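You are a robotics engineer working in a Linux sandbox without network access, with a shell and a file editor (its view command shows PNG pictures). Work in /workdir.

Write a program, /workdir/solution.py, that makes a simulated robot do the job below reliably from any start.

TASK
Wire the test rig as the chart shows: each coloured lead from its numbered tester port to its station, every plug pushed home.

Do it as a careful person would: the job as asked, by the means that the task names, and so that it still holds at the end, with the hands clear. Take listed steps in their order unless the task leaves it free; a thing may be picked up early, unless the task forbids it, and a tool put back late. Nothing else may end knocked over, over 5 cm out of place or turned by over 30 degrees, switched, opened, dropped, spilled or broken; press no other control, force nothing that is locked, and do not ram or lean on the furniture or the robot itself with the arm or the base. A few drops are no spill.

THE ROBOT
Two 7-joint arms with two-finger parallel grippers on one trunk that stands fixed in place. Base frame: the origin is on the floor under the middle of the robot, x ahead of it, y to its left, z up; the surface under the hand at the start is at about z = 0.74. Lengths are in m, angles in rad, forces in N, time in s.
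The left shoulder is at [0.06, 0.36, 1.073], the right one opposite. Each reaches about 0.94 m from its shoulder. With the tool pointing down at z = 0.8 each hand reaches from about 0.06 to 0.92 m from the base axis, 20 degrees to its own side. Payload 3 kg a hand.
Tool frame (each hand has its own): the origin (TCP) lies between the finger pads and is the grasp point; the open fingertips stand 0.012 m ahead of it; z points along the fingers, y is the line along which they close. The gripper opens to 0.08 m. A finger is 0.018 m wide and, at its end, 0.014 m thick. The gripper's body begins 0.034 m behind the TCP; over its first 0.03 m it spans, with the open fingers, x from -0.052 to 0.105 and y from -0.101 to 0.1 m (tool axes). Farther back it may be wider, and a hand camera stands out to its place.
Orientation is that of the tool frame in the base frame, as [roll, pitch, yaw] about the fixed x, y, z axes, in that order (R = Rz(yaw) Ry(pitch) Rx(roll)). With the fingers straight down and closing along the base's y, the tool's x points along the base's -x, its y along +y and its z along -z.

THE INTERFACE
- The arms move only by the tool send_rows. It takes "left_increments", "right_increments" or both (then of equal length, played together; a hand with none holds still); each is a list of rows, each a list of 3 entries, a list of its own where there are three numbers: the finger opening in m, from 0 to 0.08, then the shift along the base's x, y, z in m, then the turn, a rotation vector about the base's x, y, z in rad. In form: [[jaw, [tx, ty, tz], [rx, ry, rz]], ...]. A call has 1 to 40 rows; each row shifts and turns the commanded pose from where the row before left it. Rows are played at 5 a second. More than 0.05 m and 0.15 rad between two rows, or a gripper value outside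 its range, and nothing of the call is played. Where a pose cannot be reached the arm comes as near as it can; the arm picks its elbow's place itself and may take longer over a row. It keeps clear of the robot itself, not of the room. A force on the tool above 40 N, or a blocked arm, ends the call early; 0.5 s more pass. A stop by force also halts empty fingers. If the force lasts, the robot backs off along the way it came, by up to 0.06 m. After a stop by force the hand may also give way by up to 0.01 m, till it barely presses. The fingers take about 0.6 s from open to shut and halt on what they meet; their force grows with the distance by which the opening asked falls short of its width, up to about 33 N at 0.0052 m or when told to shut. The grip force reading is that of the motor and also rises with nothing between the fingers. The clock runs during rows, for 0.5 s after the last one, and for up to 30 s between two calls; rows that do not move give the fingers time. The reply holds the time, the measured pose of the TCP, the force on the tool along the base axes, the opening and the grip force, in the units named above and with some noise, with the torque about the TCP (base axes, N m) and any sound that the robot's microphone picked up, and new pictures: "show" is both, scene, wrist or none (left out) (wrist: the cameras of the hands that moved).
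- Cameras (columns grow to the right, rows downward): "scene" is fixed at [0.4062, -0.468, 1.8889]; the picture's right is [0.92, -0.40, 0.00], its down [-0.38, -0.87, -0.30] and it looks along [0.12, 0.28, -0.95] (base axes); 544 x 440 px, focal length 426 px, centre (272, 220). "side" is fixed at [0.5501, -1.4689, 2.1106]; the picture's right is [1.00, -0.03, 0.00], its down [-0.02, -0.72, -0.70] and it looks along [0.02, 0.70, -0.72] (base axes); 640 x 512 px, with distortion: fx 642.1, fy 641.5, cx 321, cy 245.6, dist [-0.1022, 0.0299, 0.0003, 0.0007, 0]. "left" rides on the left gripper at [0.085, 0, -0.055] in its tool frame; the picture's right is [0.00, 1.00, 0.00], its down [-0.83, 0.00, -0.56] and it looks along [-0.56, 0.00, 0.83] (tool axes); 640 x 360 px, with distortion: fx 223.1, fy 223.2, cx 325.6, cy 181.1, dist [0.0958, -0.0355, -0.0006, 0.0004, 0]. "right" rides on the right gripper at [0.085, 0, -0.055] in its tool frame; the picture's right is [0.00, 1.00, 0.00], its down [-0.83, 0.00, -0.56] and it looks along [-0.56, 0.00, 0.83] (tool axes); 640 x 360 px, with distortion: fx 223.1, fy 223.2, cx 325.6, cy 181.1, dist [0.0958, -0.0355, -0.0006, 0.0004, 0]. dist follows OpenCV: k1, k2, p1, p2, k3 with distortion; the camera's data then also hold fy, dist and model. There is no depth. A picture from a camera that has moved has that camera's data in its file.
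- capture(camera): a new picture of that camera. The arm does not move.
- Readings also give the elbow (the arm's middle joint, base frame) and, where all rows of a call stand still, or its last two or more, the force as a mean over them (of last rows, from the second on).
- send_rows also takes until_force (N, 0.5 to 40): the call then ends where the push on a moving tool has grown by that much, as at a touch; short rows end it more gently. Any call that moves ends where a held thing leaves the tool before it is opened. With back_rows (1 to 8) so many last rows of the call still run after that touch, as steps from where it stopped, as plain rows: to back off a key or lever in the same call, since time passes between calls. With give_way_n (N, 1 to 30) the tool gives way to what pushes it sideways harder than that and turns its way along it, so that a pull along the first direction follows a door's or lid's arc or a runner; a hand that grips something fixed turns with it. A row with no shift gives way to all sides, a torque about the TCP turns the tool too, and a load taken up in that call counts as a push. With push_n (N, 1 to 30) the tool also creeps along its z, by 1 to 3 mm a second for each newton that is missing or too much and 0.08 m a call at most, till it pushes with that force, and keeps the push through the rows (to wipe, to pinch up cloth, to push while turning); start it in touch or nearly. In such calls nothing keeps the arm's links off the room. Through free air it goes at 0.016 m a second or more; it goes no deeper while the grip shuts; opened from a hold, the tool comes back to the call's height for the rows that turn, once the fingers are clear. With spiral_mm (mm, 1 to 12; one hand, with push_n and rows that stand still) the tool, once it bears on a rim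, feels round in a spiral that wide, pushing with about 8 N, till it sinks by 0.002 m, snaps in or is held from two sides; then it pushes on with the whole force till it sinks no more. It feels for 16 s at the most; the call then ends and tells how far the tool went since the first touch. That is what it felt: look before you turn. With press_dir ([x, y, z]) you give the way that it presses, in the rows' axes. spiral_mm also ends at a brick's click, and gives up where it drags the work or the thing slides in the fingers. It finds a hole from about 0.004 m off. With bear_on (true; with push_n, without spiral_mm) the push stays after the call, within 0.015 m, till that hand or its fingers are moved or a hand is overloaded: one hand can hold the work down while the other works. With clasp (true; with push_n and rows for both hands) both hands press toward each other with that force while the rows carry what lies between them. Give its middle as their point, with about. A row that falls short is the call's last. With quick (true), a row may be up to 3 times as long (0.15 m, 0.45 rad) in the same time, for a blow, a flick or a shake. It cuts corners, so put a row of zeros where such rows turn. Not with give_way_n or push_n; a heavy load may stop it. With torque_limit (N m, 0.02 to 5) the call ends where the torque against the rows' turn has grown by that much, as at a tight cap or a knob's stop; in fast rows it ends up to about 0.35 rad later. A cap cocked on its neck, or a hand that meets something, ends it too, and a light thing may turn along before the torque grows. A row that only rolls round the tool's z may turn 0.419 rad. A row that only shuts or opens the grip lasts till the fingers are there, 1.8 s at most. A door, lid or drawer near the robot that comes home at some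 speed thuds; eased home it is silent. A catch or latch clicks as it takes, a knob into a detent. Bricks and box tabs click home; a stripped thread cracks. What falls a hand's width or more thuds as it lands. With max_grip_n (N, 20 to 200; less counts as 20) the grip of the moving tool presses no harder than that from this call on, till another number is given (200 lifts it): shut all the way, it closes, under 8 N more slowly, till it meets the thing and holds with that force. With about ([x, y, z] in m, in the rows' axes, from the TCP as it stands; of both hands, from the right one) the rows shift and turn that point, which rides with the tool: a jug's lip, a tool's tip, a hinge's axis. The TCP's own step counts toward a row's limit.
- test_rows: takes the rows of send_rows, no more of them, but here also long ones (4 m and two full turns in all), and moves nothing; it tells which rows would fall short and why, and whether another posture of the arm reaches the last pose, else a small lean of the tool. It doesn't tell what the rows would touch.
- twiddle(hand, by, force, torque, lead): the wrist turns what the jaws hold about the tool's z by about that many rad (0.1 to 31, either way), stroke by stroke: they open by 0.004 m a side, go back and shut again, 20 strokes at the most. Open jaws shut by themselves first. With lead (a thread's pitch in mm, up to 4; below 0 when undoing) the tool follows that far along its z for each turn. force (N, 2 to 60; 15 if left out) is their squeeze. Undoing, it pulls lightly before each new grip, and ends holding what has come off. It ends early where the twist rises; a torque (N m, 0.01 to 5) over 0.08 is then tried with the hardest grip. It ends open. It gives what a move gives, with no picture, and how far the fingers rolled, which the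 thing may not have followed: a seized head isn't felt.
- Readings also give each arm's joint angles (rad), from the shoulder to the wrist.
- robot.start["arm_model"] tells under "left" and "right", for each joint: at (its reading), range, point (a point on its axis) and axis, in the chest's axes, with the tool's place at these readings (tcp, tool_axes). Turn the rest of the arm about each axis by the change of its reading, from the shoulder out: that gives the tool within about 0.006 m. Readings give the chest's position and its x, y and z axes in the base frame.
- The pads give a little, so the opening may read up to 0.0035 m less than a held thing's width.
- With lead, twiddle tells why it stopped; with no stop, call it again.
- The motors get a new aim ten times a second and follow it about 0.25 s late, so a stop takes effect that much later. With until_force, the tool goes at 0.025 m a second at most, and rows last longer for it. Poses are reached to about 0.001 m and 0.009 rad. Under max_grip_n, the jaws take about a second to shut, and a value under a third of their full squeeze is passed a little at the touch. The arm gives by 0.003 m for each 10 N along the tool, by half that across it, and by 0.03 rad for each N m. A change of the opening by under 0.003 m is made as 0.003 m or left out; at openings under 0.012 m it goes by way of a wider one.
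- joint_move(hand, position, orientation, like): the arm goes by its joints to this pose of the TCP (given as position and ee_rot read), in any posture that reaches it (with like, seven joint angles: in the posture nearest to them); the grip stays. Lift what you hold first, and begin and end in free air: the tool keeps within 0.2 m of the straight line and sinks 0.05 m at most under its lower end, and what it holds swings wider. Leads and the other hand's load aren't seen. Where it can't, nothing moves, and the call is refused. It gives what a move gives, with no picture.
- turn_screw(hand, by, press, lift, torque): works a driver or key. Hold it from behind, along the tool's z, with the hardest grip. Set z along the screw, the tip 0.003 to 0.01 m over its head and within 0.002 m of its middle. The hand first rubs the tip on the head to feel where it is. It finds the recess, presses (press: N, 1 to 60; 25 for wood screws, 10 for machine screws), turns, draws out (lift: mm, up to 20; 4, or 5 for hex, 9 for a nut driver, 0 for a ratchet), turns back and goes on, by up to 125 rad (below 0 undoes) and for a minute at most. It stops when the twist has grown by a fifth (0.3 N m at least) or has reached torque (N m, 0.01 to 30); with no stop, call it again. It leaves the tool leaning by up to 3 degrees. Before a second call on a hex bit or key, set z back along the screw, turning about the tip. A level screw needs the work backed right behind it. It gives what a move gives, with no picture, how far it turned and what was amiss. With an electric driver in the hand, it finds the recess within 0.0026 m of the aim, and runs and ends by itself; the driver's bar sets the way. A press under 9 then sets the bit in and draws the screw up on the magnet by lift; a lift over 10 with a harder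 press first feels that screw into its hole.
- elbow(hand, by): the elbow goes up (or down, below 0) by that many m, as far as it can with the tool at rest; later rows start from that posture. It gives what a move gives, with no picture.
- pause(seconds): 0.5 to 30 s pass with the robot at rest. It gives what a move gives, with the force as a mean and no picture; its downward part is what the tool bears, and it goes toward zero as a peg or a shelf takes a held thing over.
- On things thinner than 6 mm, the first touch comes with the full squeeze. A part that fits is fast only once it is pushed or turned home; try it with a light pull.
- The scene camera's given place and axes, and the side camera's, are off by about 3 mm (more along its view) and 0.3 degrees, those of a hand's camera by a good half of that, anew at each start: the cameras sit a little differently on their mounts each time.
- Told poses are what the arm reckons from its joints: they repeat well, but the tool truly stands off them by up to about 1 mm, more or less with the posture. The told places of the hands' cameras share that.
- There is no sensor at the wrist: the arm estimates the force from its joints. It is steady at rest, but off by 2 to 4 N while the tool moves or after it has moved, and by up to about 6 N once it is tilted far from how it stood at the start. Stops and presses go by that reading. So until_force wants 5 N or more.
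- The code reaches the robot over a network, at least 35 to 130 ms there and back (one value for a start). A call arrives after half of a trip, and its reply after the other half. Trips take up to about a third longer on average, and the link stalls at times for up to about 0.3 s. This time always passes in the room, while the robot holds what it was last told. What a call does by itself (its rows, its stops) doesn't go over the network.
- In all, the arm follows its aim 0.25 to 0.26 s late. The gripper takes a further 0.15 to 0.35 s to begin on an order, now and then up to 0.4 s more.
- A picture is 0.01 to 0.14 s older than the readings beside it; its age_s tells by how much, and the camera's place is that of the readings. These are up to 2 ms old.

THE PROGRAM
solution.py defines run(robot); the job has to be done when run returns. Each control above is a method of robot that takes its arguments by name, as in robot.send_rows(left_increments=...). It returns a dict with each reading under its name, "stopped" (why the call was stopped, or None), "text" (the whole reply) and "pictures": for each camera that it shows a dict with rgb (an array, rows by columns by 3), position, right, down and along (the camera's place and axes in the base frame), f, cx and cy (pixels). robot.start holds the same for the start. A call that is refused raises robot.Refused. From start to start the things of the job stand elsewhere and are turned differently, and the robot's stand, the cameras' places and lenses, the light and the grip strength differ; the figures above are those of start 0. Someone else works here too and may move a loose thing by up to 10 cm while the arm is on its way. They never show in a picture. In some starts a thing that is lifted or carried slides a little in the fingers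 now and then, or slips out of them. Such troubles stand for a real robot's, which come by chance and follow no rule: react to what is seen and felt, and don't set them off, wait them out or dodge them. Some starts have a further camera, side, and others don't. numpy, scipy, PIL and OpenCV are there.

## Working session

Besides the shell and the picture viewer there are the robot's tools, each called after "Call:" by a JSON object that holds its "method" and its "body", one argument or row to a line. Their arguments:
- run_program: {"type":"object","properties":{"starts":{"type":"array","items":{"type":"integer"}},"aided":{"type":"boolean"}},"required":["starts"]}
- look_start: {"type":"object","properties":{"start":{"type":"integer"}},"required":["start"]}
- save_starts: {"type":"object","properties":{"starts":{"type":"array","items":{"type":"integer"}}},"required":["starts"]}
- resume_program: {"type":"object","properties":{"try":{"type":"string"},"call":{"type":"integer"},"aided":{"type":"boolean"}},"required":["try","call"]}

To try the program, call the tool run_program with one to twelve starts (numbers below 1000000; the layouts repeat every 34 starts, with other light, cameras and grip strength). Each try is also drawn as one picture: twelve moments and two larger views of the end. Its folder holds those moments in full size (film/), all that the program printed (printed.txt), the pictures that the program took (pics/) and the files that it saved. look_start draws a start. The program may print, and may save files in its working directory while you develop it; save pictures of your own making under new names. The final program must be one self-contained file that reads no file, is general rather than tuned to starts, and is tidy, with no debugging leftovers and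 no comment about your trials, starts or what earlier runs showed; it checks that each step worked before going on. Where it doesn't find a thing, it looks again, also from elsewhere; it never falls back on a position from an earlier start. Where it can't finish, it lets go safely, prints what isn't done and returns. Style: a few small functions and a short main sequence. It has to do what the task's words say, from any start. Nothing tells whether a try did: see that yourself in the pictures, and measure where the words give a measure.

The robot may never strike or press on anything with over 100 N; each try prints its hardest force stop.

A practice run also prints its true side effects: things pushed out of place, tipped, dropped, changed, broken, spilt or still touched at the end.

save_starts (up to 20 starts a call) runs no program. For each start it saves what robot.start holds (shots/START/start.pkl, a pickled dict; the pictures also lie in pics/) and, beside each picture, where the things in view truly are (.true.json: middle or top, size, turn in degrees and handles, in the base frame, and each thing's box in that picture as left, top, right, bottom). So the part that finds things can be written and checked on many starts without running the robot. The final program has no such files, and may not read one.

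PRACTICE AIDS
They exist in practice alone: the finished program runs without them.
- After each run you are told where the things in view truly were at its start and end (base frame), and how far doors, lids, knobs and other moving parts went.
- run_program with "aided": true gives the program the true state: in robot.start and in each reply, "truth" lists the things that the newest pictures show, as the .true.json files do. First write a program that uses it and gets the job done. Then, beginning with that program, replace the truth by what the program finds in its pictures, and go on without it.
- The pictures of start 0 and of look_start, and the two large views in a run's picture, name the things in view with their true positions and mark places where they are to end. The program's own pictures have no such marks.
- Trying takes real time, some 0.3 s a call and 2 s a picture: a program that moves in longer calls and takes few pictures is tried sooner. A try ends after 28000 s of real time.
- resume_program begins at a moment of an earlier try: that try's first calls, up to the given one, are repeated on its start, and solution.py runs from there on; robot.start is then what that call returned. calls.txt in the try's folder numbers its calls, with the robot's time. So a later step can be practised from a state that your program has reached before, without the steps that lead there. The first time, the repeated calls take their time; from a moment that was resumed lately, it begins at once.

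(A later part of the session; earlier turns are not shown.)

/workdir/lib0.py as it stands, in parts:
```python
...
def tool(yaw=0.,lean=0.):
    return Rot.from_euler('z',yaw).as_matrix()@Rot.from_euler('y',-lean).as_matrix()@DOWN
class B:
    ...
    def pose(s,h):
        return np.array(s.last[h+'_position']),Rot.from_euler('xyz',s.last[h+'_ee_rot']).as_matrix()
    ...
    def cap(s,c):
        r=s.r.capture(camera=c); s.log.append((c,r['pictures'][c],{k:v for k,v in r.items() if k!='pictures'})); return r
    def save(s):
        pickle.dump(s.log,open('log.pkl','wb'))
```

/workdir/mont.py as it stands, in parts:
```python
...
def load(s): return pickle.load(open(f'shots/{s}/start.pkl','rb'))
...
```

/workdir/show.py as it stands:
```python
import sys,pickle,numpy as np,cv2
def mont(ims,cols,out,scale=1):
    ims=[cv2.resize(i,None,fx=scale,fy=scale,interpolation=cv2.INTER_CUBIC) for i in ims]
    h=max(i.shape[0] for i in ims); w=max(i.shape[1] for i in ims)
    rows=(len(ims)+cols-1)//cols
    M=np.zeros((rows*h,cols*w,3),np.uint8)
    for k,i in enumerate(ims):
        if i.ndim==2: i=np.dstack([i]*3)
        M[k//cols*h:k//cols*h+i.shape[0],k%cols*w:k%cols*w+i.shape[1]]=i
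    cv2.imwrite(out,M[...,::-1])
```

```bash
cd /workdir; cat $(ls -d runs/* | tail -1)/printed.txt | cut -c1-200; python3 - <<'E'
from show import *; from geo import *
import glob
L=pickle.load(open(sorted(glob.glob('runs/*/log.pkl'))[-1],'rb'))
print([l[0] for l in L])
mont([l[1]['rgb'][::-1,::-1][:220,200:440] for l in L],4,'v/a.png',2)
E
```

```text
[0.686, -0.1393, 0.7885] [3.133, 0.524, 3.136] [0.56, 1.3, 1.1] [-0.3, 0.21, 0.12] 0.0128 {'stopped': None, 'time_s': 26.7}
[0.6876, -0.1388, 0.7884] [3.133, 0.524, 3.136] [0.67, 0.66, 0.79] [-0.29, 0.21, 0.16] 0.0128 {'stopped': None, 'time_s': 27.9}
[0.6881, -0.1392, 0.7886] [3.133, 0.525, 3.138] [-0.37, 0.79, 0.85] [-0.23, 0.11, 0.17] 0.0128 {'stopped': None, 'time_s': 29.2}
[0.6889, -0.1391, 0.7888] [3.133, 0.524, 3.138] [-1.0, 1.68, 0.21] [-0.24, 0.19, 0.18] 0.0128 {'stopped': None, 'time_s': 30.4}
[0.6899, -0.139, 0.7891] [3.133, 0.524, 3.138] [-2.1, 1.87, 0.42] [-0.22, 0.2, 0.2] 0.0128 {'stopped': None, 'time_s': 31.6}
[0.6905, -0.139, 0.789] [3.133, 0.524, 3.138] [-3.47, 1.49, 0.69] [-0.2, 0.18, 0.16] 0.0128 {'stopped': None, 'time_s': 32.8}
[0.6912, -0.1388, 0.7887] [3.133, 0.522, 3.137] [-5.73, 1.16, 1.15] [-0.2, 0.15, 0.13] 0.0128 {'stopped': None, 'time_s': 34.1}
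[0.6913, -0.1388, 0.7887] [3.133, 0.522, 3.137] [-6.85, 0.95, 1.43] [-0.2, 0.12, 0.11] 0.0128 {'stopped': None, 'time_s': 35.3}
[0.6922, -0.1388, 0.7888] [3.133, 0.522, 3.137] [-6.46, 1.3, 0.7] [-0.16, 0.14, 0.11] 0.0128 {'stopped': None, 'time_s': 36.5}
[0.6926, -0.1388, 0.7888] [3.133, 0.522, 3.137] [-8.02, 0.96, 0.72] [-0.2, 0.15, 0.1] 0.0128 {'stopped': None, 'time_s': 37.7}
[0.6931, -0.1387, 0.7886] [3.138, 0.524, 3.138] [-8.99, 1.21, 0.59] [-0.21, 0.16, 0.07] 0.0128 {'stopped': None, 'time_s': 39.0}
[0.6936, -0.1386, 0.7886] [3.14, 0.524, 3.138] [-11.32, -0.63, 0.77] [-0.14, 0.23, 0.08] 0.0128 {'stopped': None, 'time_s': 40.2}
[0.6936, -0.1388, 0.7889] [3.14, 0.522, 3.138] [-12.06, -0.96, 0.76] [-0.14, 0.23, 0.07] 0.0128 {'stopped': None, 'time_s': 41.4}
[0.6966, -0.1388, 0.7889] [3.14, 0.526, 3.14] [-7.25, 0.11, 0.5] [-0.16, 0.23, 0.02] 0.0128 {'stopped': None, 'time_s': 42.6, 'heard': 'snap'}
[0.6976, -0.139, 0.7888] [3.14, 0.524, 3.14] [-6.44, 0.62, 0.46] [-0.18, 0.24, 0.05] 0.0128 {'stopped': None, 'time_s': 43.8}
[0.6978, -0.139, 0.7888] [3.14, 0.524, 3.14] [-7.72, 0.58, 0.69] [-0.19, 0.27, 0.05] 0.0128 {'stopped': None, 'time_s': 45.0}
[0.6978, -0.1389, 0.7889] [3.14, 0.521, 3.138] [-12.4, -0.39, 1.59] [-0.2, 0.3, 0.02] 0.0128 {'stopped': None, 'time_s': 46.3}
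[0.6979, -0.1389, 0.7889] [3.14, 0.52, 3.138] [-14.75, 0.14, 2.01] [-0.19, 0.33, 0.03] 0.0128 {'stopped': None, 'time_s': 47.5}
[0.6979, -0.1389, 0.789] [3.14, 0.518, 3.138] [-16.94, 0.45, 2.54] [-0.19, 0.36, 0.05] 0.0128 {'stopped': None, 'time_s': 48.7}
[0.698, -0.1388, 0.789] [-3.142, 0.517, 3.138] [-19.96, -0.79, 3.4] [-0.2, 0.36, 0.01] 0.0128 {'stopped': None, 'time_s': 49.9}
[0.698, -0.1388, 0.789] [3.141, 0.515, 3.138] [-22.06, -0.84, 3.8] [-0.21, 0.37, 0.01] 0.0128 {'stopped': None, 'time_s': 51.1}
[0.6981, -0.1388, 0.789] [3.142, 0.513, 3.138] [-24.19, -0.71, 4.04] [-0.2, 0.41, 0.01] 0.0128 {'stopped': None, 'time_s': 52.4}
[0.6989, -0.1385, 0.789] [-3.14, 0.511, 3.138] [-27.49, -1.58, 3.92] [-0.24, 0.37, -0.02] 0.0128 {'stopped': None, 'time_s': 53.6}
[0.6992, -0.1385, 0.7889] [-3.14, 0.509, 3.136] [-28.71, -1.62, 4.03] [-0.25, 0.39, -0.02] 0.0128 {'stopped': None, 'time_s': 54.8}
[0.6994, -0.1385, 0.7889] [-3.14, 0.509, 3.136] [-29.3, -1.57, 4.09] [-0.24, 0.4, -0.02] 0.0128 {'stopped': None, 'time_s': 56.0}
[0.7006, -0.138, 0.7902] [-3.131, 0.529, -3.136] None [-1.21, -1.16, 0.29] 0.0128 {'stopped': 'stopped in row 2 (right hand): the force on the tool passed its limit at 51 N (the readings are from afte
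[0.7007, -0.1383, 0.7897] [-3.131, 0.53, -3.136] [1.48, 0.26, 1.96] [-0.23, 0.17, 0.11] 0.0128 {'stopped': None, 'time_s': 58.5, 'stops so far': '1, the hardest at 51 N'}
[0.7006, -0.1383, 0.7898] [-3.137, 0.529, -3.138] [3.53, 0.94, 2.79] [-0.02, 0.12, 0.22] 0.0128 {'stopped': None, 'time_s': 59.7, 'stops so far': '1, the hardest at 51 N'}
[0.7005, -0.1383, 0.7898] [-3.137, 0.529, -3.138] [6.93, 0.54, 2.65] [-0.02, 0.11, 0.24] 0.0128 {'stopped': None, 'time_s': 60.9, 'stops so far': '1, the hardest at 51 N'}
[0.7005, -0.1383, 0.7898] [-3.137, 0.531, -3.14] [9.3, -0.07, 2.18] [-0.02, 0.1, 0.23] 0.0128 {'stopped': None, 'time_s': 62.1, 'stops so far': '1, the hardest at 51 N'}
[0.7005, -0.1383, 0.7898] [-3.138, 0.529, -3.14] [1.97, -1.16, 1.2] [-0.03, 0.2, 0.18] 0.024 {'stopped': None, 'time_s': 64.4, 'stops so far': '1, the hardest at 51 N'}
[0.6667, -0.1387, 0.8187] [-3.135, 0.52, -3.136] [1.11, -0.15, 1.24] [-0.08, 0.13, 0.11] 0.024 {'stopped': None, 'time_s': 66.3, 'stops so far': '1, the hardest at 51 N'}
[0.6673, -0.1385, 0.8791] [-3.135, 0.522, -3.136] [1.36, -0.21, 0.41] [0.0, 0.18, 0.13] 0.024 {'stopped': None, 'time_s': 68.2, 'stops so far': '1, the hardest at 51 N'}
['right', 'left', 'right', 'right', 'left', 'right', 'left']
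```

View /workdir/v/a.png

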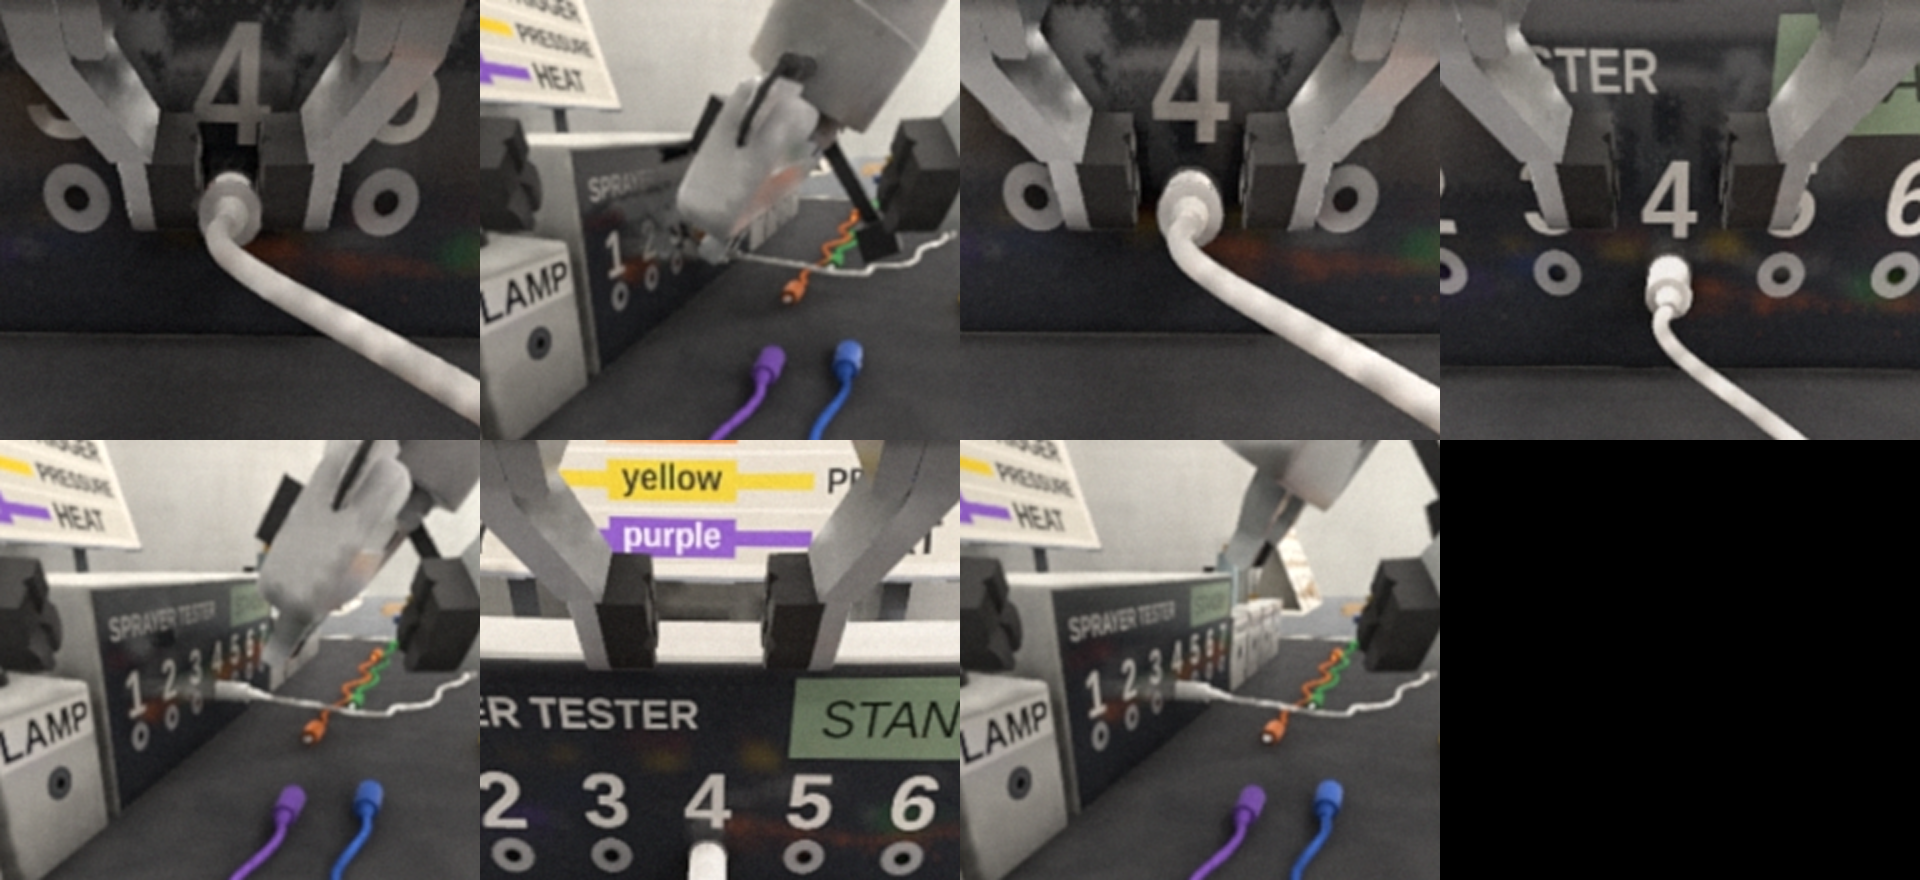

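```bash
cd /workdir; cat lib0.py > solution.py; cat >> solution.py <<'E'
def both(b,pl,Rl,pr,Rr):
    rows={}
    n=1
    for h,p,R in(('left',pl,Rl),('right',pr,Rr)):
        p0,R0=b.pose(h); rv=Rot.from_matrix(R@R0.T).as_rotvec(); rows[h]=(np.array(p)-p0,rv)
        n=max(n,int(np.ceil(max(np.linalg.norm(rows[h][0])/.045,np.linalg.norm(rv)/.13))))
    r=b.last=b.r.send_rows(**{h+'_increments':[[.08,(d/n).tolist(),(rv/n).tolist()]]*n for h,(d,rv) in rows.items()},show='wrist')
    for h in('left','right'):
        b.log.append((h,r['pictures'][h],{k:v for k,v in r.items() if k!='pictures'}))
    print(r['left_position'],r['right_position'],r['left_joint angles'],r['right_joint angles'],r['stopped'])
def run(robot):
    b=B(robot)
    both(b,[.45,.22,1.0],tool(0,0),[.45,-.38,1.0],tool(0,0))
    both(b,[.42,.25,.92],tool(0,-.3),[.42,-.40,.92],tool(0,-.3))
    both(b,[.62,.25,.92],tool(0,-.3),[.62,-.40,.92],tool(0,-.3))
    both(b,[.62,.08,.92],tool(0,-.3),[.62,-.25,.92],tool(0,-.3))
    both(b,[.42,.08,.92],tool(0,-.3),[.42,-.25,.92],tool(0,-.3))
    both(b,[.58,.1,.9],tool(0,.4),[.58,-.3,.9],tool(0,.4))
    both(b,[.65,.1,1.08],tool(0,.6),[.65,-.22,1.08],tool(0,.6))
    both(b,[.3,.5,1.1],tool(0,0),[.3,-.65,1.1],tool(0,0))
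    b.cap('scene')
    b.save()
E
```

```text
(no output)
```

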